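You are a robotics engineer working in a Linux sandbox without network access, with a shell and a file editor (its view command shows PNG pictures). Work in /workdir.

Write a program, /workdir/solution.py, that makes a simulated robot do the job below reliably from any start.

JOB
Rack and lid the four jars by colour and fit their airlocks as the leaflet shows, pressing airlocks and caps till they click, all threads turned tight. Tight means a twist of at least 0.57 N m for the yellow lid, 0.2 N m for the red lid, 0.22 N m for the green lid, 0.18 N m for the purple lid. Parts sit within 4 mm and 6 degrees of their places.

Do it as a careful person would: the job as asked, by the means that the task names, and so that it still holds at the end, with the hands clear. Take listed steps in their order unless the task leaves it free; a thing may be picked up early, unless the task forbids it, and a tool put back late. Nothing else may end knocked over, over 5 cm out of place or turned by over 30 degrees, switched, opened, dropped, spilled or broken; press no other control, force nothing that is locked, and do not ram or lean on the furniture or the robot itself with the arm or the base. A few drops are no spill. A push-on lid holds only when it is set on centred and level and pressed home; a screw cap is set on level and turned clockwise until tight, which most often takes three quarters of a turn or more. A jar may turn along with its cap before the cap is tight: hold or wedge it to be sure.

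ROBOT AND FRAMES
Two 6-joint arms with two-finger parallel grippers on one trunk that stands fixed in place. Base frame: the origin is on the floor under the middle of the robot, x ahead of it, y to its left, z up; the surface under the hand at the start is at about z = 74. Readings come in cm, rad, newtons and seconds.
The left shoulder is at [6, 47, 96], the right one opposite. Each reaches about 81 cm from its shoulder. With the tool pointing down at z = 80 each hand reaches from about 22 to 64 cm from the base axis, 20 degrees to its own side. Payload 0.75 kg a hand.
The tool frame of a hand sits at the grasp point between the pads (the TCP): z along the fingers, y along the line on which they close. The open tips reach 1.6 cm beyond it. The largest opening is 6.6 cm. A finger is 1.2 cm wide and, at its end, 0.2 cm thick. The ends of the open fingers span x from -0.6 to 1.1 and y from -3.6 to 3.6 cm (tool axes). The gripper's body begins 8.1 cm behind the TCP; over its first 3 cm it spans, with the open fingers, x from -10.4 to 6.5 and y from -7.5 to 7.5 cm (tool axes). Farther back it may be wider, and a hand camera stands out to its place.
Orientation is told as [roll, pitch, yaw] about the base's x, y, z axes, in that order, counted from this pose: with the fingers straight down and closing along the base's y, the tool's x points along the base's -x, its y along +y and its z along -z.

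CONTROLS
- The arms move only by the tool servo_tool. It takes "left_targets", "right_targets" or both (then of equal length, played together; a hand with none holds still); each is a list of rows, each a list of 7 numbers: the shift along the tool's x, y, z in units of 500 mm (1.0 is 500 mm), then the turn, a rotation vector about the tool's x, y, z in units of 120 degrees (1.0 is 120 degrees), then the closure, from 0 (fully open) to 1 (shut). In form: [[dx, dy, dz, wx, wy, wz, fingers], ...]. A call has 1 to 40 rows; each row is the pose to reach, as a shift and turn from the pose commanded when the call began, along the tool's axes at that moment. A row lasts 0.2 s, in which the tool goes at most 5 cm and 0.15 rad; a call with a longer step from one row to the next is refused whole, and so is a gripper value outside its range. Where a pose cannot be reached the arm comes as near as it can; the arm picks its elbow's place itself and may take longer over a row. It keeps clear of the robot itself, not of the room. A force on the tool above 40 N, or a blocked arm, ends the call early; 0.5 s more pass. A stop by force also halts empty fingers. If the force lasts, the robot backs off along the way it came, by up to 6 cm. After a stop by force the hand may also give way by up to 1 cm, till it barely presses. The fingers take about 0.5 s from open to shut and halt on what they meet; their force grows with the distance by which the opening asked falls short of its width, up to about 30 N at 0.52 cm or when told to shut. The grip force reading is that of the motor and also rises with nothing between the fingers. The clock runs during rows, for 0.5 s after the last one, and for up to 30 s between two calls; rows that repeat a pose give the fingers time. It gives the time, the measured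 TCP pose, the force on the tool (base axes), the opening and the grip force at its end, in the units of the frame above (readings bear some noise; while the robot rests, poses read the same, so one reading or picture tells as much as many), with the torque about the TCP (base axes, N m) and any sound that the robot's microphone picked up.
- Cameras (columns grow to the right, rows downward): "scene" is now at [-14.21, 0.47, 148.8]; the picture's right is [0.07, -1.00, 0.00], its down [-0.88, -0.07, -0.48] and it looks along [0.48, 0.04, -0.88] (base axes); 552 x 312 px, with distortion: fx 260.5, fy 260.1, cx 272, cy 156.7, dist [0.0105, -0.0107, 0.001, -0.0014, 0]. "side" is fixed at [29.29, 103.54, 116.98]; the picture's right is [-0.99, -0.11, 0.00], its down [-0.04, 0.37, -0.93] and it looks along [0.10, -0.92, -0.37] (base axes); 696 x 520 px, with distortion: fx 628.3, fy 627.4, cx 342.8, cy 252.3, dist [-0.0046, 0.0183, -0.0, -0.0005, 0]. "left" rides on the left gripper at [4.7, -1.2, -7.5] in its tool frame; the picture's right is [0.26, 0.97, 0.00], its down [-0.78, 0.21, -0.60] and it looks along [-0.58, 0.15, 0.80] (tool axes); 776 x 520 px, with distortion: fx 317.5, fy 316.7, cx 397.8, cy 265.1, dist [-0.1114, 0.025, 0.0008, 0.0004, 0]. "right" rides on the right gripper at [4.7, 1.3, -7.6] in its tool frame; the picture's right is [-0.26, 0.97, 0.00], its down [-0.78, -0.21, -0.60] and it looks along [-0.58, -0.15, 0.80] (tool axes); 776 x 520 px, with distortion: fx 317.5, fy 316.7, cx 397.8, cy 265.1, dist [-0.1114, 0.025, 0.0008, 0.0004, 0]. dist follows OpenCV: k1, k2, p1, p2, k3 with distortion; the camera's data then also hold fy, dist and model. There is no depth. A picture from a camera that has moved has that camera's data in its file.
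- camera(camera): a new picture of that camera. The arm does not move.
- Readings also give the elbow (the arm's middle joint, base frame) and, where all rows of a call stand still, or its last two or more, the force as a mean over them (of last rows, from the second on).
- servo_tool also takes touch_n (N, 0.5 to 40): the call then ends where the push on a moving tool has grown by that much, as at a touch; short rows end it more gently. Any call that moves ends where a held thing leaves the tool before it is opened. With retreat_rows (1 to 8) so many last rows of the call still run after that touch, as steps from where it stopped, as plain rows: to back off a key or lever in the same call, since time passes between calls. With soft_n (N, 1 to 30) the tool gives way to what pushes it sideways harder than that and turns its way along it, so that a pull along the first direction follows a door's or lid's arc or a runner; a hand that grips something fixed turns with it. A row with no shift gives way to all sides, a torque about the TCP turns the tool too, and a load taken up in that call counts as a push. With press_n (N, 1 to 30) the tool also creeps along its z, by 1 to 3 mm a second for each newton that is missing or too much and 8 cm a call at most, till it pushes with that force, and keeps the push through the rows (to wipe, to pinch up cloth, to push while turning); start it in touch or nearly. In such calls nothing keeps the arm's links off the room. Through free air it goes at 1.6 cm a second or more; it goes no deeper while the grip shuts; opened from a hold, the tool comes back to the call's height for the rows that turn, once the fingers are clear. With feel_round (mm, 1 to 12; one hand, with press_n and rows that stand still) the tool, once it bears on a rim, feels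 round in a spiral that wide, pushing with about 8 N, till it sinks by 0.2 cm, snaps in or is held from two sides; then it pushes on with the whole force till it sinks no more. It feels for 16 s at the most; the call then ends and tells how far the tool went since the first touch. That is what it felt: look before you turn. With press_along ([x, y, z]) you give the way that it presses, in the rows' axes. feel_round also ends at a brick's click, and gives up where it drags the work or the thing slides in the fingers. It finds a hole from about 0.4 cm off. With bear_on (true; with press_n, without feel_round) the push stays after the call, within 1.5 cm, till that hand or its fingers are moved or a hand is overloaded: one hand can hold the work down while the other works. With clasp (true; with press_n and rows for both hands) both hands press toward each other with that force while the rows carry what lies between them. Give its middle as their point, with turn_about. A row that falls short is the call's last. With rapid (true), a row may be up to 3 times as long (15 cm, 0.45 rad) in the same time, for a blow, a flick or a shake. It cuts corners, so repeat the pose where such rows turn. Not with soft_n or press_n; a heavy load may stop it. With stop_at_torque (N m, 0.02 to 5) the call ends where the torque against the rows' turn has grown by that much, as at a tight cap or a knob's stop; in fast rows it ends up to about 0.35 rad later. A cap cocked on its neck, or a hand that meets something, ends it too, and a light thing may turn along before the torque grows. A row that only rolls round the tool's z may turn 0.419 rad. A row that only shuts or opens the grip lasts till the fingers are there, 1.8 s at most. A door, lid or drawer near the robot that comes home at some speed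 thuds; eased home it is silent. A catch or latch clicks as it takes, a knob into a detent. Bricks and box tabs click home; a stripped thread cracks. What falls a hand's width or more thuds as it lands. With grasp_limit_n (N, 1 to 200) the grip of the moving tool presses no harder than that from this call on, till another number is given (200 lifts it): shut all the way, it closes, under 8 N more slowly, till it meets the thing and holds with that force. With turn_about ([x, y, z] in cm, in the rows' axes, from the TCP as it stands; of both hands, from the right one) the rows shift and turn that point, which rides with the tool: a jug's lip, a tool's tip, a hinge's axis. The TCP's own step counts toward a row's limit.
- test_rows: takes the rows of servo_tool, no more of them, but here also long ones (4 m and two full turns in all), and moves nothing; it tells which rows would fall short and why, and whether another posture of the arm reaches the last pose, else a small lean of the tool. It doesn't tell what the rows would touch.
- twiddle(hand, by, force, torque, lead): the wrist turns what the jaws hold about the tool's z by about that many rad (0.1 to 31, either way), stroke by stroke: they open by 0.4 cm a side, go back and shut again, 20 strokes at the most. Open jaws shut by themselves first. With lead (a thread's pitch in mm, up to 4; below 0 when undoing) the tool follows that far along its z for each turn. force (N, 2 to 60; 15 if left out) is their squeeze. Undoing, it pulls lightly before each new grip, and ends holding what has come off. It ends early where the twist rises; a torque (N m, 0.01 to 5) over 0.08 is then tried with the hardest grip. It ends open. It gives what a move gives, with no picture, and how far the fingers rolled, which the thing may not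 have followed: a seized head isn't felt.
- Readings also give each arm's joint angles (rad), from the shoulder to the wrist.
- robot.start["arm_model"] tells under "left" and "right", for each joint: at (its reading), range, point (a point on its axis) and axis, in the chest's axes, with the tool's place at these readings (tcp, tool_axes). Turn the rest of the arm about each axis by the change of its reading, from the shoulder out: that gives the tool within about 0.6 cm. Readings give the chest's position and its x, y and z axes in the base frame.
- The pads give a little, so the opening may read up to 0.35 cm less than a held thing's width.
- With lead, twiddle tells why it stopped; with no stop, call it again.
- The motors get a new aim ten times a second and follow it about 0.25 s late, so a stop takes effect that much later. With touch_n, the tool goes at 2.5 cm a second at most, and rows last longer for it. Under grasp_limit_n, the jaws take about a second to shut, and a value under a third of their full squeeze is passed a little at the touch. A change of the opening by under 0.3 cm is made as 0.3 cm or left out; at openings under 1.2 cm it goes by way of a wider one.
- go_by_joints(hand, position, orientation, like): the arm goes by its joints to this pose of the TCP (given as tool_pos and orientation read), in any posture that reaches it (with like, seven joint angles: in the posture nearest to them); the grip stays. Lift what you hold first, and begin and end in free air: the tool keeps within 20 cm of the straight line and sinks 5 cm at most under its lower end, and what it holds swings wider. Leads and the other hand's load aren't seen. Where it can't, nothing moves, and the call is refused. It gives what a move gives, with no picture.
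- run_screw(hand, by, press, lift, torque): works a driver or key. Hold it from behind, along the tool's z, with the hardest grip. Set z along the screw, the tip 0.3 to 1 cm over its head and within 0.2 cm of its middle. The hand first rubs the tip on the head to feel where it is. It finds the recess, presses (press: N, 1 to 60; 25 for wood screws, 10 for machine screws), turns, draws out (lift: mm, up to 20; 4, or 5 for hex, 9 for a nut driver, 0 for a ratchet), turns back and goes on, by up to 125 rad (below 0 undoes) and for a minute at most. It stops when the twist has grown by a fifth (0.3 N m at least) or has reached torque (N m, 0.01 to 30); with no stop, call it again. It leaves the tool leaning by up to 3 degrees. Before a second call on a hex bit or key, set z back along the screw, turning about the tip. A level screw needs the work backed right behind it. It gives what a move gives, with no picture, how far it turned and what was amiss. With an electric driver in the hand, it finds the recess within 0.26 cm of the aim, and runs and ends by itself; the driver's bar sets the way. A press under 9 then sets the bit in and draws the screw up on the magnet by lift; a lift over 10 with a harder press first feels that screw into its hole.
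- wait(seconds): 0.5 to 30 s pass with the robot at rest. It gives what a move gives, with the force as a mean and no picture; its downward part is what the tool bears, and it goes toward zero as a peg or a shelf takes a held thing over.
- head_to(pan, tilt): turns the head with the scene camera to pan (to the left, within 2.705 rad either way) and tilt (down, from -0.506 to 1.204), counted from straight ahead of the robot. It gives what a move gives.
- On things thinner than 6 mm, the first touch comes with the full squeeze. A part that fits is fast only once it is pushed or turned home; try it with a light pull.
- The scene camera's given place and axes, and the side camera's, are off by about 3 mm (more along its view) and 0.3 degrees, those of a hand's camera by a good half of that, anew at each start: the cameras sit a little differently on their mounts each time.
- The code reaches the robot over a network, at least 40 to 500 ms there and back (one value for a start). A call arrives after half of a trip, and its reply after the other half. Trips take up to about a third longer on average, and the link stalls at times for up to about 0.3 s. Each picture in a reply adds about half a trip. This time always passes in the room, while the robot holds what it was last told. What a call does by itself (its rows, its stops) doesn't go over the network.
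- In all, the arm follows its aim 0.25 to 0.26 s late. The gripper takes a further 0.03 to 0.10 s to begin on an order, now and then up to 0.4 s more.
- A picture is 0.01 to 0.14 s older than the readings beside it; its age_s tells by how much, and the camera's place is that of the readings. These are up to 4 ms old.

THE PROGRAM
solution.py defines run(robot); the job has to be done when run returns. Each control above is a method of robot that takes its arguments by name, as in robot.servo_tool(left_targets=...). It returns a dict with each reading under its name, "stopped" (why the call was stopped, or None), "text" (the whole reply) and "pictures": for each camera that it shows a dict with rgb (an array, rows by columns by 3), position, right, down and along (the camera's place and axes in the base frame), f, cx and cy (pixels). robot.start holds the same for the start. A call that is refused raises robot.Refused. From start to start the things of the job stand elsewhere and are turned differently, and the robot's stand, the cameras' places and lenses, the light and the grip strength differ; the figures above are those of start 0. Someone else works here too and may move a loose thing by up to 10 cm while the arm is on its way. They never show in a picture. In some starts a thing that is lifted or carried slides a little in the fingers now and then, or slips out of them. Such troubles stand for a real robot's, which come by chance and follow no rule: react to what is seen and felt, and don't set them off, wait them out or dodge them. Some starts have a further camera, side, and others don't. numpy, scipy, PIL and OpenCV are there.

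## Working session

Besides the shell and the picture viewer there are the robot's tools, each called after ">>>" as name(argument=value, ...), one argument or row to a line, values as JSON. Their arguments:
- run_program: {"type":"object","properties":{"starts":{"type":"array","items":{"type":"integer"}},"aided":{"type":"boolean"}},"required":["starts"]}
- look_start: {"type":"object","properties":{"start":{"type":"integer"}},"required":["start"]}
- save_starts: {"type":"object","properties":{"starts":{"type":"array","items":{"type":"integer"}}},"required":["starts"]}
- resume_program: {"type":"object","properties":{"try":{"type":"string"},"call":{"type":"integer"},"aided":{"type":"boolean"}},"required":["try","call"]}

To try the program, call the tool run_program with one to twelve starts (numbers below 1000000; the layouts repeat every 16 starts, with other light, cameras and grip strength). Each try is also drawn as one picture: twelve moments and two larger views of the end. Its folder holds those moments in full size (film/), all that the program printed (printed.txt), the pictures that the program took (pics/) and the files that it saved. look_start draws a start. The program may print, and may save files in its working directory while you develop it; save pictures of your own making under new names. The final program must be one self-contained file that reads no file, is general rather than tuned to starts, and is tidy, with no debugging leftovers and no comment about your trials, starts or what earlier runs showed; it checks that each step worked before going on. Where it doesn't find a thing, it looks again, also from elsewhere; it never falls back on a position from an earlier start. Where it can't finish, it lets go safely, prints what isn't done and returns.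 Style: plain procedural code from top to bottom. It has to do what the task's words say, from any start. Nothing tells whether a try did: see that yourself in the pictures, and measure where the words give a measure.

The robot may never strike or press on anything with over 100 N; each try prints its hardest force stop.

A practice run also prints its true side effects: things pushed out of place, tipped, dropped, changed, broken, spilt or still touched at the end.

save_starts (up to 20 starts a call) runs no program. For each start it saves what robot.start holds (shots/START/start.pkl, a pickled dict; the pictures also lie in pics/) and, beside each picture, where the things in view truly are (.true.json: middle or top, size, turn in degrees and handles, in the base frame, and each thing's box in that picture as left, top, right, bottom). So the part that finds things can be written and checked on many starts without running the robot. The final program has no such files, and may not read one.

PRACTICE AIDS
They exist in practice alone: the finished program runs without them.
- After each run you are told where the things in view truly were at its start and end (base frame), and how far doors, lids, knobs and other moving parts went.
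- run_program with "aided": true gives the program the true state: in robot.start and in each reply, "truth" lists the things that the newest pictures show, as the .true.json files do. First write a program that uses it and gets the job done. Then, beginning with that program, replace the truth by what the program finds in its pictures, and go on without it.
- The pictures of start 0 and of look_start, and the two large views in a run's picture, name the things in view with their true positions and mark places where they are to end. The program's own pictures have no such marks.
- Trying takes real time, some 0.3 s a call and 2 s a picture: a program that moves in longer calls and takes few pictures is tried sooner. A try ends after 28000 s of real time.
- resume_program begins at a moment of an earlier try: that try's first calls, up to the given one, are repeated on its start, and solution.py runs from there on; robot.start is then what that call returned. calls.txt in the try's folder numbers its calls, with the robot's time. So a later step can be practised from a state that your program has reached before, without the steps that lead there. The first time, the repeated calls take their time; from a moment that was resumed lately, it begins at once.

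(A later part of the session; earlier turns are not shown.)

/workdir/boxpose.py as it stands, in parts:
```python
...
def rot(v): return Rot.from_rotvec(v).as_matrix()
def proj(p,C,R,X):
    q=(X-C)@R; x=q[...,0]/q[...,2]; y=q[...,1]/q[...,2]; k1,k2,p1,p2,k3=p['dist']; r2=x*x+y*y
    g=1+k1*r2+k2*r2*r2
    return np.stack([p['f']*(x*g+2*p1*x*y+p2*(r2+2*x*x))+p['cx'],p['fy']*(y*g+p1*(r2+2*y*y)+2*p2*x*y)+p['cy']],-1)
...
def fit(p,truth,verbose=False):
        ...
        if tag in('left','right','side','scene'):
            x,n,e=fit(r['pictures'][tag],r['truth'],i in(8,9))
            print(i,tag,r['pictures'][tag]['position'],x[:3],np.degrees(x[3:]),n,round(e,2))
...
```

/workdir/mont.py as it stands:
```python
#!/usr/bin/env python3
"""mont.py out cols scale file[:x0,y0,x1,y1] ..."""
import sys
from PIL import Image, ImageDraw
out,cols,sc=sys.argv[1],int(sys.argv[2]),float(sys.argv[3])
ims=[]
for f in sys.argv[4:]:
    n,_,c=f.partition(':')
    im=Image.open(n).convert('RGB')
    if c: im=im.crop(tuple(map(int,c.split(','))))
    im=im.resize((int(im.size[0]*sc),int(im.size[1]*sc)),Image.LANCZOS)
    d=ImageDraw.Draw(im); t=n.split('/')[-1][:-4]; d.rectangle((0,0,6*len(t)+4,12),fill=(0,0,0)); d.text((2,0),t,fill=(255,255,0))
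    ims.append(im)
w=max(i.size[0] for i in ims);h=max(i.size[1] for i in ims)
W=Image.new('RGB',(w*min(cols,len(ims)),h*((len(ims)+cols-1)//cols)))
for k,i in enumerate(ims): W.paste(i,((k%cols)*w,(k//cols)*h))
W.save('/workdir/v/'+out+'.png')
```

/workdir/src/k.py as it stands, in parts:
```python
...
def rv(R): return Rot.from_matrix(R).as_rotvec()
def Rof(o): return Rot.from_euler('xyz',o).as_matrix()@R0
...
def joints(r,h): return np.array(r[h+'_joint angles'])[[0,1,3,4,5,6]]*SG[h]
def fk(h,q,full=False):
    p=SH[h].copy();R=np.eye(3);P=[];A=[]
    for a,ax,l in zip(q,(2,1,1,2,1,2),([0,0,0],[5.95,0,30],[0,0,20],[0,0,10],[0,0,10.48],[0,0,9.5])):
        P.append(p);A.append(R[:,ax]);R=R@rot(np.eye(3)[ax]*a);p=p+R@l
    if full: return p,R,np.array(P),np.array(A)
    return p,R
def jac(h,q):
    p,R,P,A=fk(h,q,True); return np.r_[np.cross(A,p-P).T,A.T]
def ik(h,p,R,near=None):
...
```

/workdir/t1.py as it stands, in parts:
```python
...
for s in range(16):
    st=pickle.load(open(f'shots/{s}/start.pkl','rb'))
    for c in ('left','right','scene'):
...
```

>>> run_program(
  starts=[0,7,9],
  aided=true,
)

```text
start 0: the program ran to its end; ended at 185 s after 133 calls; force stops 0; side effects: none; picture: runs/004_start0/film.png
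truly, at the start (base frame, cm): jar rack middle [41.4, 13.1, 75.8], turned -85.0 degrees; yellow banded jar middle [48.4, 37.2, 80.5], turned -90.0 degrees; blue float middle [42.7, -20.2, 76.7], turned 79.0 degrees; red banded jar middle [49.5, 55.4, 80.5], turned -96.0 degrees; blue float middle [37.7, -18.7, 76.7], turned -24.0 degrees; green banded jar middle [39.6, 52.8, 80.5], turned -90.0 degrees; blue float middle [27.3, -10.5, 76.7], turned 173.0 degrees; purple banded jar middle [48.4, 45.0, 80.5], turned -90.0 degrees; blue float middle [42.5, -29.2, 76.7], turned -116.0 degrees; yellow lid middle [30.8, 45.0, 75.9], turned -90.0 degrees; clear airlock middle [48.1, -12.3, 79.8], turned -90.0 degrees; white dust cap middle [34.1, -12.3, 75.6], turned -90.0 degrees; red lid middle [39.6, 37.2, 75.9], turned -90.0 degrees; clear airlock middle [61.0, -22.1, 75.6], turned 172.0 degrees; white dust cap middle [29.6, -18.1, 75.6], turned -90.0 degrees; green lid middle [30.8, 37.2, 75.9], turned -90.0 degrees
truly, at the end (base frame, cm): jar rack middle [41.4, 13.1, 75.8], turned -85.0 degrees; yellow banded jar middle [48.4, 37.2, 80.5], turned -90.0 degrees; blue float middle [42.7, -20.2, 76.7], turned 79.0 degrees; red banded jar middle [49.5, 55.4, 80.5], turned -96.0 degrees; blue float middle [37.7, -18.7, 76.7], turned -24.0 degrees; green banded jar middle [39.6, 52.8, 80.5], turned -90.0 degrees; blue float middle [27.3, -10.5, 76.7], turned 173.0 degrees; purple banded jar middle [48.4, 45.0, 80.5], turned -90.0 degrees; blue float middle [42.5, -29.2, 76.7], turned -116.0 degrees; yellow lid middle [30.8, 45.0, 75.9], turned -90.0 degrees; clear airlock middle [48.1, -12.3, 79.8], turned -90.0 degrees; white dust cap middle [34.1, -12.3, 75.6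], turned -90.0 degrees; red lid middle [39.6, 37.2, 75.9], turned -90.0 degrees; clear airlock middle [61.0, -22.1, 75.6], turned 172.0 degrees; white dust cap middle [29.6, -18.1, 75.6], turned -90.0 degrees; green lid middle [30.8, 37.2, 75.9], turned -90.0 degrees
[28.22, 49.89, 104.59] [-0.003, 0.021, -0.002] 2.3
[28.34, -49.92, 104.59] [0.0, 0.016, -0.003] 4.3
140.2451949119568

start 7: the program ran to its end; ended at 193 s after 132 calls; force stops 0; side effects: none; picture: runs/004_start7/film.png
truly, at the start (base frame, cm): jar rack middle [48.7, 2.8, 75.8], turned -91.0 degrees; yellow banded jar middle [53.4, 27.2, 80.5], turned -90.0 degrees; blue float middle [45.1, -22.3, 76.7], turned -90.0 degrees; red banded jar middle [66.8, 40.7, 76.8], turned 89.0 degrees; blue float middle [59.3, -31.3, 75.1], turned -90.0 degrees; green banded jar middle [44.6, 42.8, 80.5], turned -90.0 degrees; blue float middle [44.8, -28.4, 76.7], turned -8.0 degrees; purple banded jar middle [53.4, 35.0, 80.5], turned -90.0 degrees; blue float middle [39.4, -42.5, 76.7], turned -44.0 degrees; yellow lid middle [35.8, 35.0, 75.9], turned -90.0 degrees; clear airlock middle [53.1, -22.3, 79.8], turned -90.0 degrees; white dust cap middle [37.2, -23.5, 75.6], turned -61.0 degrees; red lid middle [44.6, 27.2, 75.9], turned -90.0 degrees; clear airlock middle [53.1, -28.1, 79.8], turned -90.0 degrees; white dust cap middle [32.3, -30.7, 75.6], turned 61.0 degrees; green lid middle [35.8, 27.2, 75.9], turned -90.0 degrees
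truly, at the end (base frame, cm): jar rack middle [48.7, 2.8, 75.8], turned -91.0 degrees; yellow banded jar middle [53.4, 27.2, 80.5], turned -90.0 degrees; blue float middle [45.1, -22.3, 76.7], turned -90.0 degrees; red banded jar middle [66.8, 40.7, 76.8], turned 89.0 degrees; blue float middle [59.3, -31.3, 75.1], turned -90.0 degrees; green banded jar middle [44.6, 42.8, 80.5], turned -90.0 degrees; blue float middle [44.8, -28.4, 76.7], turned -8.0 degrees; purple banded jar middle [53.3, 42.2, 80.5], turned -95.0 degrees; blue float middle [39.4, -42.5, 76.7], turned -44.0 degrees; yellow lid middle [35.8, 35.0, 75.9], turned -90.0 degrees; clear airlock middle [53.1, -22.3, 79.8], turned -90.0 degrees; white dust cap middle [37.2, -23.5, 75.6], turned -61.0 degrees; red lid middle [44.6, 27.2, 75.9], turned -90.0 degrees; clear airlock middle [53.1, -28.1, 79.8], turned -90.0 degrees; white dust cap middle [32.3, -30.7, 75.6], turned 61.0 degrees; green lid middle [35.8, 27.2, 75.9], turned -90.0 degrees
[28.34, 50.0, 104.54] [-0.002, 0.016, 0.002] 2.2
[28.33, -49.98, 104.6] [0.002, 0.014, 0.004] 4.0
144.14466500282288

start 9: the program ran to its end; ended at 160 s after 132 calls; force stops 0; side effects: none; picture: runs/004_start9/film.png
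truly, at the start (base frame, cm): jar rack middle [40.0, 7.1, 75.8], turned -94.0 degrees; yellow banded jar middle [48.4, 32.2, 80.5], turned -90.0 degrees; blue float middle [40.7, -18.4, 76.7], turned 46.0 degrees; red banded jar middle [56.5, 47.0, 79.5], turned -173.0 degrees; blue float middle [40.2, -24.0, 76.7], turned 9.0 degrees; green banded jar middle [39.9, 42.0, 80.5], turned -1.0 degrees; blue float middle [40.1, -28.9, 76.7], turned -90.0 degrees; purple banded jar middle [48.4, 40.0, 80.5], turned -90.0 degrees; blue float middle [54.0, -26.6, 75.7], turned 1.0 degrees; yellow lid middle [30.8, 40.0, 75.9], turned -90.0 degrees; clear airlock middle [48.1, -17.3, 79.8], turned -90.0 degrees; white dust cap middle [34.1, -17.3, 75.6], turned -90.0 degrees; red lid middle [37.5, 32.1, 75.9], turned -87.0 degrees; clear airlock middle [48.1, -23.1, 79.8], turned -90.0 degrees; white dust cap middle [27.3, -27.2, 75.6], turned -154.0 degrees; green lid middle [30.8, 32.2, 75.9], turned -90.0 degrees
truly, at the end (base frame, cm): jar rack middle [40.0, 7.1, 75.8], turned -94.0 degrees; yellow banded jar middle [48.4, 32.2, 80.5], turned -90.0 degrees; blue float middle [40.7, -18.4, 76.7], turned 46.0 degrees; red banded jar middle [56.5, 47.0, 79.5], turned -173.0 degrees; blue float middle [40.2, -24.0, 76.7], turned 9.0 degrees; green banded jar middle [39.9, 42.0, 80.5], turned -1.0 degrees; blue float middle [40.1, -28.9, 76.7], turned -90.0 degrees; purple banded jar middle [48.4, 40.0, 80.5], turned -90.0 degrees; blue float middle [54.0, -26.6, 75.7], turned 1.0 degrees; yellow lid middle [30.8, 40.0, 75.9], turned -90.0 degrees; clear airlock middle [48.1, -17.3, 79.8], turned -90.0 degrees; white dust cap middle [34.1, -17.3, 75.6], turned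 -90.0 degrees; red lid middle [37.5, 32.1, 75.9], turned -87.0 degrees; clear airlock middle [48.1, -23.1, 79.8], turned -90.0 degrees; white dust cap middle [27.3, -27.2, 75.6], turned -154.0 degrees; green lid middle [30.8, 32.2, 75.9], turned -90.0 degrees
[28.22, 49.92, 104.58] [-0.002, 0.026, -0.002] 2.2
[28.31, -49.95, 104.59] [0.004, 0.014, 0.0] 3.9
126.79707670211792
```

```bash
cd /workdir; cat > t2.py <<'E'
import sys; sys.path.insert(0,'src')
from k import *
for s in (0,7,9):
  L=pickle.load(open(f'runs/004_start{s}/log.pkl','rb'))
  for h in ('left','right'):
    prev=None; rows=[]
    for tag,r,c in L:
        if tag!='move': continue
        q=joints(r,h); qc=ik(h,*c[h],near=q)
        tau=jac(h,q).T@np.r_[np.array(r[h+'_ft_force'])/100,r[h+'_wrist_torque']]
        if prev is not None: rows.append(np.r_[qc-prev[1],q-prev[0],qc-q,tau,q])
        prev=(q,qc)
    A=np.array(rows)
    if s==0 and h=='left':
        for a in A[:15]: print((a[:6]*1000).round().astype(int),(a[6:12]*1000).round().astype(int),(a[12:18]*1000).round().astype(int),a[18:24])
    print(s,h)
    for j in range(6):
        mv=abs(A[:,6+j])>.003; big=abs(A[:,6+j])>.06; sg=np.sign(A[:,6+j]); e=A[:,12+j]*1000
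        k=np.polyfit(A[:,12+j],A[:,18+j],1)
        print('  j',j,'big +%.1f±%.1f -%.1f±%.1f'%(e[big&(sg>0)].mean(),e[big&(sg>0)].std(),-e[big&(sg<0)].mean(),e[big&(sg<0)].std()),'small +%.1f±%.1f -%.1f±%.1f'%(e[mv&~big&(sg>0)].mean(),e[mv&~big&(sg>0)].std(),-e[mv&~big&(sg<0)].mean(),e[mv&~big&(sg<0)].std()),'K',k,'res',np.std(np.polyval(k,A[:,12+j])-A[:,18+j]).round(3))
E
python3 t2.py 2>/dev/null
```

```text
[-1047   630  -298   280  -349  -529] [-1042   603  -271   274  -354  -526] [  0   8 -29   6   3   0] [ 0.8   0.34  2.3  -0.03  1.71 -0.01]
[16  1 23 -7 10  0] [14  3  2  0 12  0] [ 2  6 -7 -1  1  0] [-0.38 -1.97 -1.63 -0.   -0.44 -0.05]
[-13   6  -5  -3 -10  -1] [-7  9  0 -3 -1  0] [ -3   3 -13  -1  -8  -1] [0.85 0.09 3.08 0.14 2.26 0.04]
[ 544  -27  -23 -212  290  286] [ 537   -2  -19 -210  270  283] [  3 -22 -16  -4  12   2] [-0.23  1.92  2.53 -0.15  0.17 -0.02]
[  4  15 -18 -24 -15  -9] [  6   0 -21 -28   0  -2] [  1  -7 -13   1  -3  -5] [-0.12  0.92  3.63  0.05  2.21  0.07]
[ -7   2   7 -20   0  26] [ -2   2   0 -17   0  18] [-4 -7 -6 -2 -3  3] [ 0.56 -0.86  0.09  0.46  0.75 -0.06]
[-585  121 -159  226   18  174] [-585  124 -154  221    7  176] [ -4 -10 -11   3   7   1] [ 1.32  0.83  4.9  -0.21  2.72 -0.01]
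[ 0 -4 11 -8  4  6] [-1  0  0 -5  7  9] [ -2 -14   0  -1   4  -2] [-0.08 -1.36 -1.69  0.33 -0.67 -0.02]
[-21  -2   5  10  26   2] [-18   0   5   4  21   0] [ -5 -16   0   5   9   1] [ 0.1  -1.16 -2.34  0.2  -1.32 -0.01]
[ 639 -153  334  -63 -386 -365] [ 627 -128  323  -56 -367 -363] [  7 -40  11  -1 -10  -2] [-0.95  0.11 -4.75  0.16 -2.92  0.1 ]
[ 14   2  -7 -12   8 -33] [ 19  -1   0 -11  -1 -30] [  2 -37   4  -2  -1  -5] [-0.51  0.76 -3.02  0.19 -2.11  0.07]
[-13  -9  -1  -9  -8   4] [ -5 -11   2 -14  -9   4] [ -6 -35   0   3   0  -5] [-0.09  0.23 -4.02  0.4  -2.6   0.01]
[-614 -230  253 -173 -494  530] [-604 -234  251 -181 -487  546] [-15 -31   2  11  -7 -22] [ 0.28  0.39 -3.94  0.15 -2.14  0.05]
[-19   5 -20  -3  16  17] [-30  -2  -3   9   5  -4] [ -4 -24 -15  -1   4  -1] [ 0.45  2.24  2.43  0.    0.49 -0.11]
[-11  -6   0 -23  21  -6] [-12   0  -7 -16  26  -5] [ -3 -30  -9  -8  -1  -1] [0.05 3.05 2.99 0.25 0.5  0.14]
0 left
  j 0 big +3.7±1.5 -4.2±4.4 small +2.7±2.4 -3.1±2.5 K [-88.1    0.02] res 0.477
  j 1 big +-0.7±5.4 -29.2±6.6 small +-0.9±3.6 -26.3±3.6 K [-19.88   0.03] res 1.231
  j 2 big +0.5±4.4 -16.1±7.2 small +-1.6±4.0 -13.5±3.4 K [-341.94   -2.13] res 2.297
  j 3 big +1.9±3.1 -2.4±5.5 small +1.4±3.5 -2.6±3.7 K [-14.99  -0.02] res 0.255
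  j 4 big +4.7±4.9 -5.2±5.6 small +3.4±3.5 -2.8±3.5 K [109.48  -0.  ] res 1.812
  j 5 big +0.2±7.1 -1.4±2.9 small +0.6±4.4 -2.6±4.4 K [-2.33  0.  ] res 0.068
0 right
  j 0 big +2.5±2.6 -5.3±3.7 small +2.6±1.9 -3.4±2.9 K [-54.83   0.07] res 0.457
  j 1 big +-5.6±5.5 -26.4±5.2 small +-3.6±5.2 -29.1±7.2 K [-38.9   -0.08] res 1.162
  j 2 big +-1.2±3.0 -10.8±7.1 small +-1.7±4.1 -9.6±6.3 K [-272.55   -1.5 ] res 2.496
  j 3 big +5.4±2.0 -2.3±3.6 small +3.0±3.1 -0.5±3.6 K [-9.74 -0.  ] res 0.309
  j 4 big +2.8±4.6 -6.1±4.1 small +0.8±2.8 -4.2±4.6 K [-9.24 -0.21] res 1.944
  j 5 big +2.3±3.8 -5.2±4.2 small +3.2±2.8 -3.8±4.0 K [-1.83  0.  ] res 0.045
7 left
  j 0 big +3.4±3.3 -2.0±2.3 small +4.1±2.1 -1.8±2.4 K [-45.25  -0.01] res 0.438
  j 1 big +-3.7±4.3 -34.9±7.6 small +-3.5±1.5 -35.0±5.6 K [-21.25   0.07] res 1.418
  j 2 big +1.3±4.2 -12.7±5.5 small +-1.6±4.2 -11.2±4.1 K [-389.27   -2.33] res 2.479
  j 3 big +2.2±2.9 -4.1±3.6 small +1.9±2.5 -1.9±2.6 K [-11.18  -0.04] res 0.228
  j 4 big +2.8±4.7 -6.5±4.3 small +2.1±5.4 -4.2±4.4 K [25.06 -0.03] res 2.367
  j 5 big +6.7±3.4 -5.0±3.2 small +4.6±4.8 -3.5±3.9 K [-4.36 -0.01] res 0.049
7 right
  j 0 big +1.8±1.8 -2.5±3.5 small +0.8±1.7 -2.2±2.3 K [-62.85  -0.11] res 0.616
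  j 1 big +-4.2±3.5 -33.3±3.9 small +-2.3±5.6 -29.6±3.2 K [-29.54   0.04] res 1.508
  j 2 big +2.7±3.0 -13.9±4.6 small +0.1±2.6 -11.8±4.3 K [-448.55   -2.16] res 2.134
  j 3 big +4.9±2.5 -1.9±2.5 small +2.9±3.7 -1.5±3.2 K [-17.75   0.04] res 0.237
  j 4 big +2.8±4.5 -4.3±3.5 small +1.7±3.6 -5.0±4.3 K [5.13 0.23] res 2.389
  j 5 big +5.1±3.2 -5.2±4.2 small +3.5±4.1 -1.5±3.8 K [-2.2  0. ] res 0.049
9 left
  j 0 big +0.8±3.8 -1.9±2.3 small +2.4±3.3 -2.2±3.4 K [-50.58  -0.01] res 0.484
  j 1 big +-1.3±2.9 -28.6±5.5 small +-2.7±2.7 -29.0±3.6 K [-23.31   0.08] res 1.113
  j 2 big +2.0±3.8 -12.9±5.0 small +-1.3±4.4 -11.2±4.5 K [-405.76   -2.16] res 2.056
  j 3 big +1.5±4.3 -1.4±3.9 small +0.8±3.3 -3.4±3.5 K [-21.61  -0.04] res 0.264
  j 4 big +3.0±3.0 -6.3±5.3 small +2.2±4.2 -4.0±2.9 K [53.4   0.15] res 2.051
  j 5 big +-0.6±8.0 -5.2±2.4 small +-0.9±3.8 -2.8±4.5 K [-1.62 -0.  ] res 0.045
9 right
  j 0 big +4.1±2.7 -2.9±2.4 small +3.0±3.8 -1.8±2.3 K [-30.75  -0.1 ] res 0.516
  j 1 big +-5.6±3.6 -30.6±4.7 small +-4.2±3.9 -34.5±6.9 K [-38.56  -0.31] res 1.232
  j 2 big +-1.0±5.0 -11.3±5.8 small +-2.3±3.8 -10.1±5.9 K [-275.55   -1.59] res 2.646
  j 3 big +6.3±4.5 -2.6±2.6 small +2.9±3.1 -1.0±2.9 K [-6.95  0.02] res 0.305
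  j 4 big +2.6±3.7 -0.4±4.3 small +2.0±4.5 -0.3±4.5 K [-17.71   0.13] res 2.058
  j 5 big +3.7±2.9 -2.6±4.8 small +5.4±4.0 -1.9±4.1 K [-2.43  0.  ] res 0.048
```

```bash
cd /workdir; cat > t2.py <<'E'
import sys; sys.path.insert(0,'src')
from k import *
L=pickle.load(open(f'runs/004_start7/log.pkl','rb'))
h='left';E=[];prev=None
for tag,r,c in L:
    if tag!='move': continue
    q=joints(r,h); p,R=fk(h,q); E.append(np.r_[p-r[h+'_tool_pos'],rv(R@Rof(r[h+'_orientation']).T)*1000])
    q2=ik(h,np.array(r[h+'_tool_pos']),Rof(r[h+'_orientation']),q); qc=ik(h,*c[h],near=q)
    if prev is not None and len(E)<26: print(((qc-prev)*1000).round().astype(int),((qc-q2)*1000).round().astype(int),r[h+'_tool_pos']-c[h][0],r[h+'_ft_force'],r[h+'_wrist_torque'])
    prev=qc
print(np.mean(E,0),np.std(E,0))
E
python3 t2.py 2>/dev/null
```

```text
[ -921  1246 -1406   -53   254  -561] [ -1 -15   3  -1  -4  -2] [ 0.05  0.09 -0.72] [-20.7, 21.1, -7.8] [-0.25, -0.35, -0.01]
[ -4  -3   4   9 -25 -21] [ -1 -16 -12   0   6  -5] [-0.01  0.08 -1.2 ] [-0.9, 0.6, 0.8] [0.03, 0.14, -0.03]
[ 13   5 -18 -18 -33   1] [  1 -16   1  -1 -13  -1] [-0.21  0.12 -0.84] [-18.7, 17.0, -5.9] [0.22, 0.12, -0.02]
[ 366 -359  737   54 -334 -485] [ -2 -47   2   2  -3  -4] [-0.11  0.09 -2.09] [17.3, -6.1, 0.2] [-0.01, 0.28, -0.04]
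[-11   1  20 -15   2   2] [ -6 -42  -6   1   3  -3] [-0.12  0.33 -2.05] [16.7, -6.7, -0.4] [0.24, 0.31, 0.0]
[-13  21   7 -12  -4   2] [ -4 -22   1  -3  -2   1] [-0.01  0.26 -0.98] [-1.3, 1.2, -0.9] [-0.06, -0.31, 0.02]
[-231  110 -148 -252 -232 1463] [ -2  -5 -12  -2  -7   7] [-0.27  0.39 -0.65] [-14.0, 10.9, 0.9] [0.1, 0.23, 0.0]
[  0 -21   9   7   4 -17] [ -2 -25  -4   4   0  -1] [-0.13  0.13 -1.45] [7.4, -6.0, 0.2] [-0.17, -0.09, 0.01]
[  2   1  27 -27  -3 -24] [  0 -24   2  -6  -2  -2] [-0.04  0.13 -1.23] [9.2, -7.1, 1.7] [0.1, -0.04, -0.08]
[ 400 -591  662   64 -198  847] [  8 -36   5  -4  -7  13] [-0.06 -0.24 -1.29] [13.6, -3.5, 1.8] [0.0, 0.41, -0.01]
[-2 -5  0  2  9 28] [  4 -33  -1  -2   2  11] [-0.01 -0.13 -1.29] [14.6, -5.7, 0.3] [-0.01, 0.16, 0.03]
[  9   7   1  19 -12   5] [  2 -25  -3   8  -1  -7] [-0.11 -0.18 -1.01] [9.3, -2.4, 2.3] [0.02, 0.44, -0.02]
[ -408   620  -741   -51   382 -1641] [  0  -2 -14  -3   3   2] [-0.21  0.23 -0.52] [-14.9, 12.6, -2.4] [-0.27, -0.32, 0.11]
[ -4  -4  22 -19 -20   3] [ 1 -7  2 -7 -3  6] [ 0.01  0.09 -0.32] [3.7, -2.1, 6.6] [0.3, 0.28, -0.17]
[-10  -4  14  -3 -29  11] [ -1 -10  -4  -4  -2   9] [-0.08  0.22 -0.67] [5.7, -3.7, 4.3] [0.34, 0.26, -0.1]
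[ 183  -88   20  414  377 -279] [  1 -44  -3   1   4  -6] [-0.06 -0.05 -1.98] [12.4, -6.6, -3.6] [-0.3, -0.35, -0.11]
[  0  13   2 -10  11  -2] [  0 -30  -5   1   6  -8] [-0.04  0.01 -1.44] [12.6, -6.7, -1.1] [-0.13, -0.41, -0.09]
[-6 -1 -5 11 -4  7] [ -3 -30  -9   2   1  -1] [-0.16  0.2  -1.51] [-7.1, 4.2, -4.6] [-0.26, -0.29, -0.05]
[-173 -201  274  214 -679 -172] [ -1 -45   5   7 -14  -5] [-0.1   0.07 -2.15] [13.9, -10.1, -0.7] [0.25, 0.35, 0.14]
[  8  23 -16  -3   9  13] [  5 -21  -9   2  -4   8] [-0.39 -0.02 -1.4 ] [-6.3, 4.6, -5.5] [-0.38, -0.22, -0.06]
[ 0 -4 -1  8 18  9] [  4 -26  -8   0   3   7] [-0.23 -0.08 -1.54] [2.8, -2.3, -3.0] [-0.34, -0.21, -0.06]
[ 405 -496  622 -651  -90 1288] [ 11 -33   1 -11  -1  14] [-0.09 -0.17 -1.12] [13.3, -4.9, 0.9] [0.13, 0.4, -0.13]
[  6  -5  15 -12  12 -17] [  5 -29  -1  -1   4  -2] [-0.01 -0.13 -0.96] [14.2, -4.8, -1.3] [0.05, -0.47, 0.02]
[ -9 -15 -21  -7 -10  12] [  2 -29 -13  -7  -6  11] [-0.46  0.15 -1.45] [3.2, 1.2, -6.9] [0.1, 0.23, -0.04]
[-0.01  0.01 -0.    0.51  0.41 -0.73] [0.03 0.02 0.03 1.01 1.11 0.9 ]
```

```bash
cd /workdir/runs/003_start0/pics; ../../../mont.py a 2 3 029_side.png:140,330,420,500 032_right.png:270,100,550,270 020_right.png:310,350,590,520 010_left.png:260,285,540,455 020_right.png:10,60,290,230 015_right.png:180,100,460,270
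```

```text
(no output)
```

View /workdir/v/a.png

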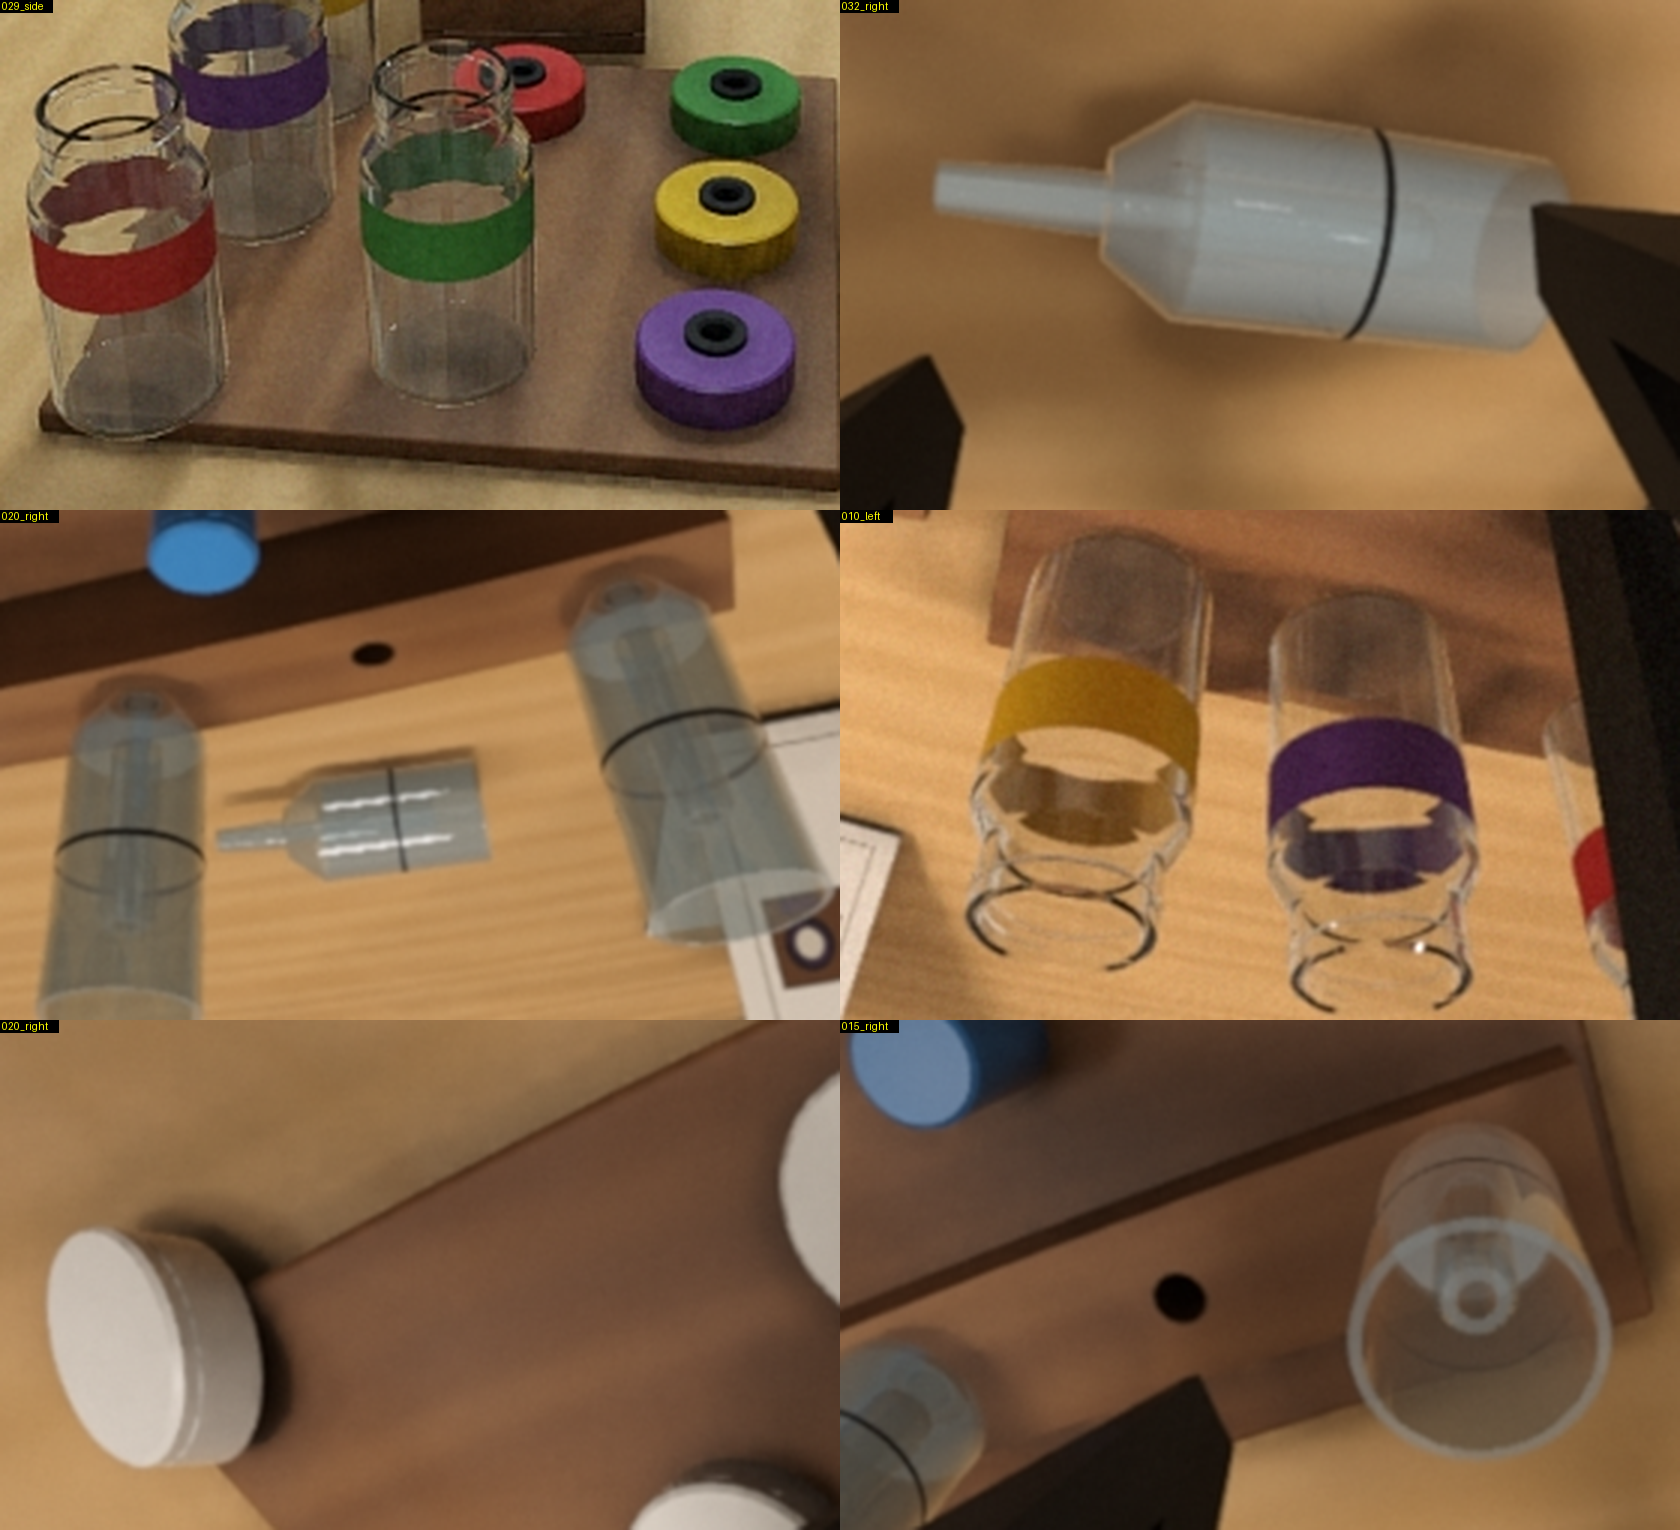

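```bash
cd /workdir; cat > t3.py <<'E'
from boxpose import *
import json,cv2
# chroma scatter per camera, all starts, balanced on the table's colour
tiles=[]
for c in ('scene','left','right'):
    acc=np.zeros((400,500,3));cnt=np.zeros((400,500));tb=[]
    for s in range(16):
        st=pickle.load(open(f'shots/{s}/start.pkl','rb')); im=cv2.GaussianBlur(st['pictures'][c]['rgb'].astype(np.float32),(0,0),.8)
        l=np.log(im+8);u=l[...,0]-l[...,1];v=l[...,2]-l[...,1]
        m=(u>.08)&(u<.45)&(v<-.33)&(v>-.8)&(im[...,1]>90)
        u0,v0=np.median(u[m]),np.median(v[m]);g=np.median(im[...,1][m]);tb.append((u0,v0,g))
        u=u-u0+.25;v=v-v0-.5
        gr=np.abs(cv2.Laplacian(im,-1)).sum(2)+np.abs(cv2.Sobel(im,-1,1,0)).sum(2)/4+np.abs(cv2.Sobel(im,-1,0,1)).sum(2)/4
        k=(im.max(2)>45)&(gr<(60 if c=='scene' else 25))
        X=np.clip((u[k]+1.1)*200,0,499).astype(int);Y=np.clip((0.9-v[k])*140,0,399).astype(int)
        np.add.at(acc,(Y,X),im[k]);np.add.at(cnt,(Y,X),1)
    t=np.where(cnt[...,None]>0,acc/np.maximum(cnt,1)[...,None],255).astype(np.uint8)
    for a in np.arange(-1,1.4,.25): cv2.line(t,(int((a+1.1)*200),0),(int((a+1.1)*200),400),(0,0,0) if abs(a)<.01 else (200,200,200)); cv2.putText(t,'%.2f'%a,(int((a+1.1)*200),395),0,.35,(0,0,0))
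    for a in np.arange(-1.75,.9,.25): cv2.line(t,(0,int((.9-a)*140)),(500,int((.9-a)*140)),(0,0,0) if abs(a)<.01 else (200,200,200)); cv2.putText(t,'%.2f'%a,(0,int((.9-a)*140)),0,.35,(0,0,0))
    tiles.append(t);print(c,np.array(tb).T)
cv2.imwrite('v/a.png',np.hstack(tiles)[...,::-1])
E
python3 t3.py
```

```text
scene [[  0.25   0.24   0.22   0.23   0.24   0.19   0.22   0.26   0.2    0.25   0.21   0.22   0.29   0.2    0.2    0.24]
 [ -0.42  -0.44  -0.4   -0.38  -0.4   -0.39  -0.38  -0.43  -0.42  -0.44  -0.42  -0.39  -0.49  -0.42  -0.37  -0.41]
 [177.52 177.34 149.3  152.75 182.62 170.62 154.61 170.06 176.72 139.89 185.5  150.4  142.53 171.01 161.83 149.7 ]]
left [[  0.27   0.26   0.26   0.26   0.27   0.19   0.22   0.21   0.24   0.2    0.24   0.27   0.3    0.22   0.23   0.27]
 [ -0.41  -0.43  -0.44  -0.38  -0.41  -0.39  -0.41  -0.37  -0.41  -0.39  -0.41  -0.41  -0.46  -0.42  -0.38  -0.39]
 [121.76 153.9  128.9  128.89 152.39 162.76 153.88 154.06 166.07 124.12 161.45 146.46 131.61 148.18 138.53 149.74]]
right [[  0.26   0.24   0.34   0.24   0.26   0.18   0.21   0.23   0.17   0.2    0.16   0.22   0.29   0.17   0.19   0.24]
 [ -0.4   -0.42  -0.46  -0.36  -0.39  -0.37  -0.39  -0.4   -0.38  -0.39  -0.39  -0.37  -0.45  -0.39  -0.36  -0.4 ]
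 [131.   153.1  142.82 145.91 187.53 174.15 164.57 167.31 185.88 157.12 184.23 183.3  166.83 185.25 182.97 162.28]]
```

View /workdir/v/a.png

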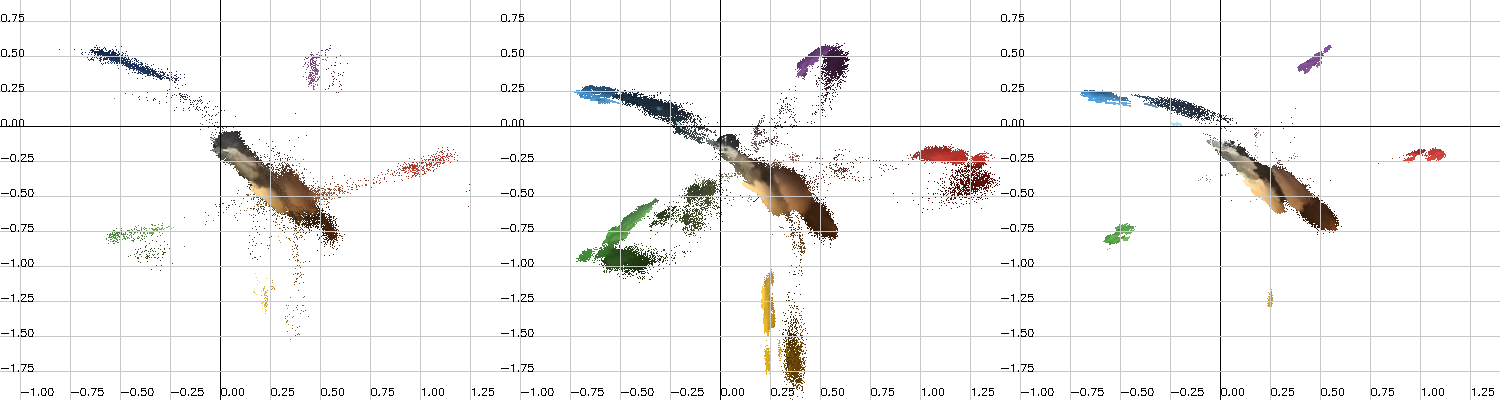

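```bash
cd /workdir; cat > t4.py <<'E'
from boxpose import *
import json,cv2
def rect(p,C,R,z,c,yaw,W,H,s):
    gx,gy=np.meshgrid((np.arange(W*s)-W*s/2)/s,(H*s/2-np.arange(H*s))/s)
    X=np.stack([gx,gy,0*gx],-1)@rot([0,0,np.radians(yaw)]).T+[c[0],c[1],z]
    u=proj(p,C,R,X).astype(np.float32); t=cv2.remap(p['rgb'],u[...,0],u[...,1],cv2.INTER_CUBIC)
    for a in range(-W//2,W//2+1):
        for b in range(-H//2,H//2+1): cv2.circle(t,(int(W*s/2+a*s),int(H*s/2-b*s)),2 if a%5==0 and b%5==0 else 0,(0,255,255),-1)
    return t
st=pickle.load(open('shots/2/start.pkl','rb'));p=st['pictures']['side']
C=np.array(p['position']);R=np.array([p['right'],p['down'],p['along']]).T
p2=st['pictures']['left'];x,n,e=fit(p2,json.load(open(f'shots/2/pics/000_left.true.json'))['things'])
C2=p2['position']+x[:3];R2=rot(x[3:])@np.array([p2['right'],p2['down'],p2['along']]).T
a=rect(p2,C2,R2,77.6,[50.4,6.6],-96,40,12,35)
L=pickle.load(open('runs/004_start7/log.pkl','rb'));p=L[2][1]['pictures']['scene']
b=rect(p,p['position'],np.array([p['right'],p['down'],p['along']]).T,75,[50,0],-90,100,60,14)
cv2.imwrite('v/a.png',np.vstack([a,b])[...,::-1])
E
python3 t4.py
```

```text
(no output)
```

View /workdir/v/a.png

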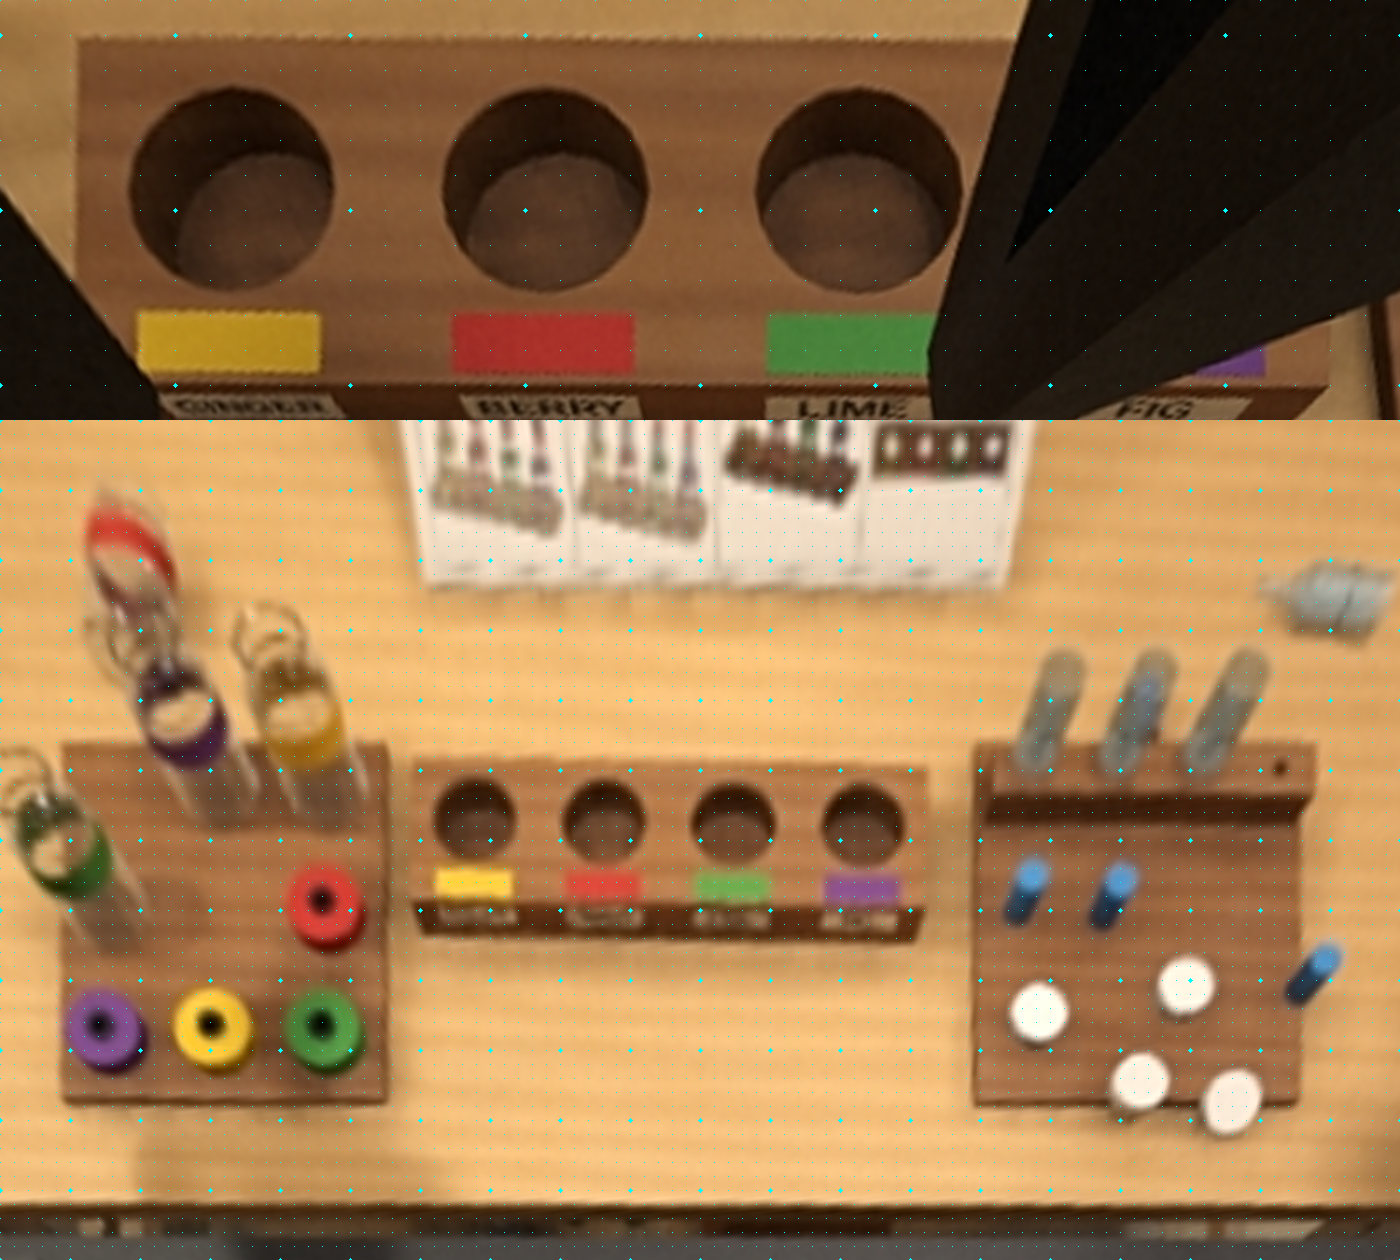

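```bash
cd /workdir; cat > t5.py <<'E'
from boxpose import *
import cv2
L=pickle.load(open('runs/004_start7/log.pkl','rb'))
ims=np.array([r['pictures']['left']['rgb'] for t,r,c in L if t=='left']).astype(np.float32)
m=ims.mean(0); m=(255*(m/255)**.45).astype(np.uint8); m=cv2.resize(m,None,fx=2,fy=2,interpolation=cv2.INTER_CUBIC)[280:]
cv2.imwrite('v/a.png',m[...,::-1])
import sys; sys.path.insert(0,'src')
from k import *
for h in('left','right'):
  o=[]
  for t,r,c in L:
    if t==h:
        p=r['pictures'][h];R=Rof(c[h+'_orientation']);o.append(np.r_[R.T@(p['position']-c[h+'_tool_pos']),(R.T@np.array([p['right'],p['down'],p['along']]).T).T.ravel()])
  np.set_printoptions(precision=4);print(np.median(o,0),np.std(o,0))
E
python3 t5.py
```

```text
[ 4.6996 -1.3172 -7.523   0.257   0.9664  0.0003 -0.7748  0.2061 -0.5976 -0.5776  0.1535  0.8018] [0.049  0.0217 0.0196 0.0007 0.0002 0.0011 0.0003 0.0009 0.0005 0.0005 0.0009 0.0004]
[ 4.8008  1.2101 -7.4899 -0.2548  0.967   0.0012 -0.776  -0.2039 -0.597  -0.577  -0.1529  0.8022] [0.0599 0.0483 0.0321 0.0017 0.0005 0.0009 0.0008 0.0014 0.0009 0.001  0.0013 0.0006]
```

View /workdir/v/a.png

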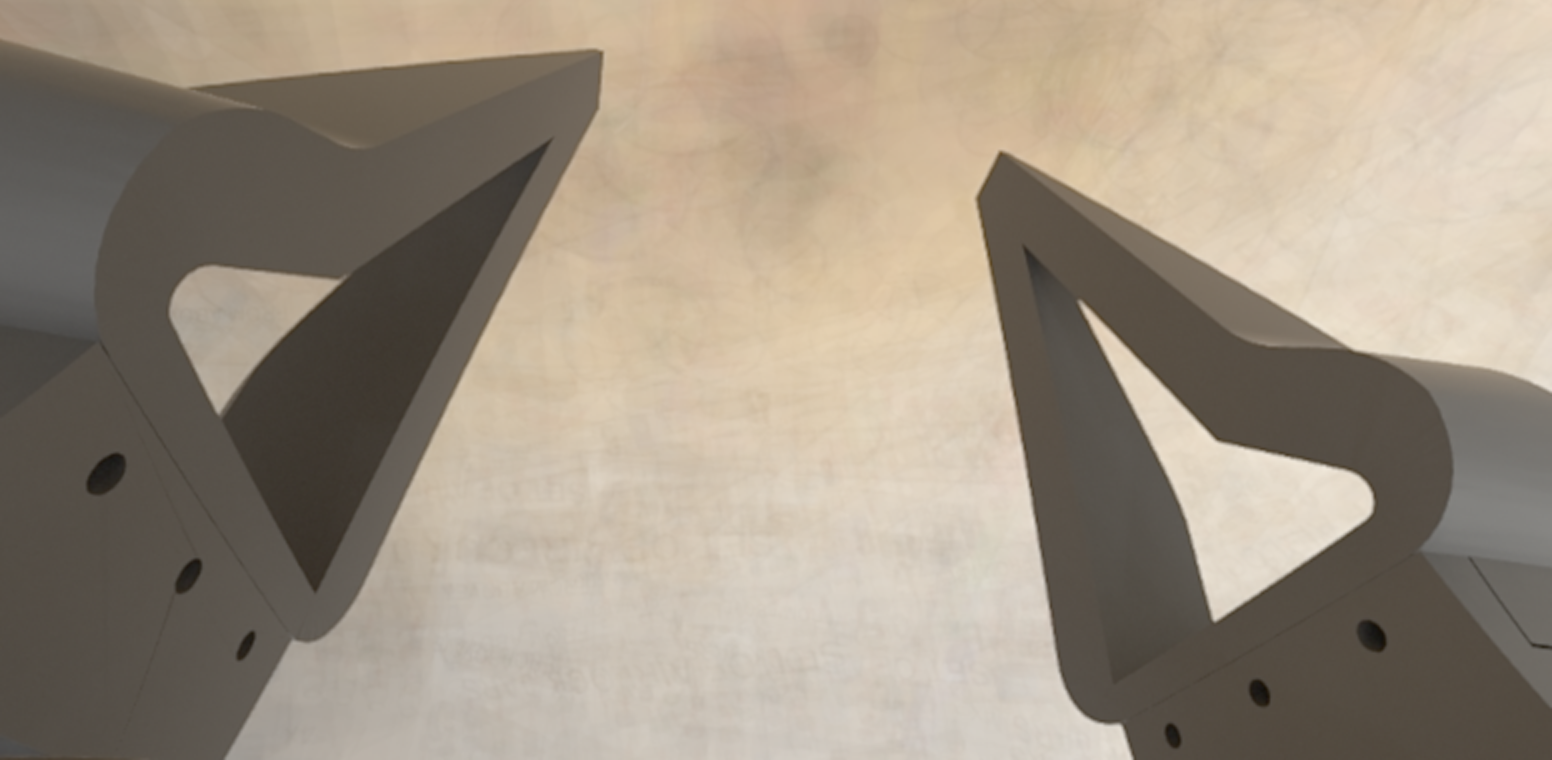

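```bash
cd /workdir; cat > t6.py <<'E'
from boxpose import *
p=pickle.load(open('shots/7/start.pkl','rb'))['pictures']['left']
C=np.array([4.7,-1.317,-7.523]);R=np.array([[.257,.9664,0],[-.7748,.2061,-.5976],[-.5776,.1535,.8018]]).T
P=[((602,50),(1001,151)),((599,107),(977,198)),((553,138),(1024,245)),((358,150),(1252,344)),((317,592),(1113,682)),((290,637),(1122,722)),((103,345),(1422,551)),((106,473),(1371,636)),((188,576),(1259,692)),((246,645),(1173,736))]
f=lambda a:(np.array(a)+[0,280]+.5)/2-.5
for a,b in P:
    s=least_squares(lambda x:np.r_[proj(p,C,R,x*[1,-1,1])-f(a),proj(p,C,R,x)-f(b)],[0,3,0]);print(a,s.x,s.fun)
for a in [(240,110),(150,150),(95,290),(360,595),(225,758)]:
    s=least_squares(lambda x:proj(p,C,R,np.array([x[0],-3.4,x[1]]))-f(a),[0,-2]);print(a,s.x)
E
python3 t6.py; cd runs/003_start0/pics;  ../../../mont.py a 3 3.5 033_side.png:195,70,385,290 029_side.png:195,10,385,230 028_scene.png:190,20,400,200
```

```text
(602, 50) [0.7  3.43 2.23] [-0.1   0.44  0.13 -0.48]
(599, 107) [-0.24  3.36  2.11] [-0.11  0.47  0.13 -0.52]
(553, 138) [0.07 3.57 0.32] [-0.01  0.07  0.02 -0.08]
(358, 150) [ 1.83  3.97 -3.45] [-0.11  0.5   0.14 -0.63]
(317, 592) [-1.92  4.1  -5.14] [ 0.   -0.01 -0.    0.01]
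(290, 637) [-2.1   4.2  -5.49] [-0.    0.02  0.   -0.03]
(103, 345) [ 1.8   4.16 -5.53] [ 0.02 -0.1  -0.02  0.14]
(106, 473) [ 1.03  4.23 -5.8 ] [-0.06  0.35  0.04 -0.51]
(188, 576) [-0.19  4.21 -5.8 ] [ 0.01 -0.07 -0.    0.1 ]
(246, 645) [-1.38  4.17 -5.81] [-0.05  0.3   0.01 -0.39]
(240, 110) [ 3.09 -5.13]
(150, 150) [ 3.15 -5.6 ]
(95, 290) [ 2.79 -6.  ]
(360, 595) [-1.02 -5.43]
(225, 758) [-0.27 -6.69]
```

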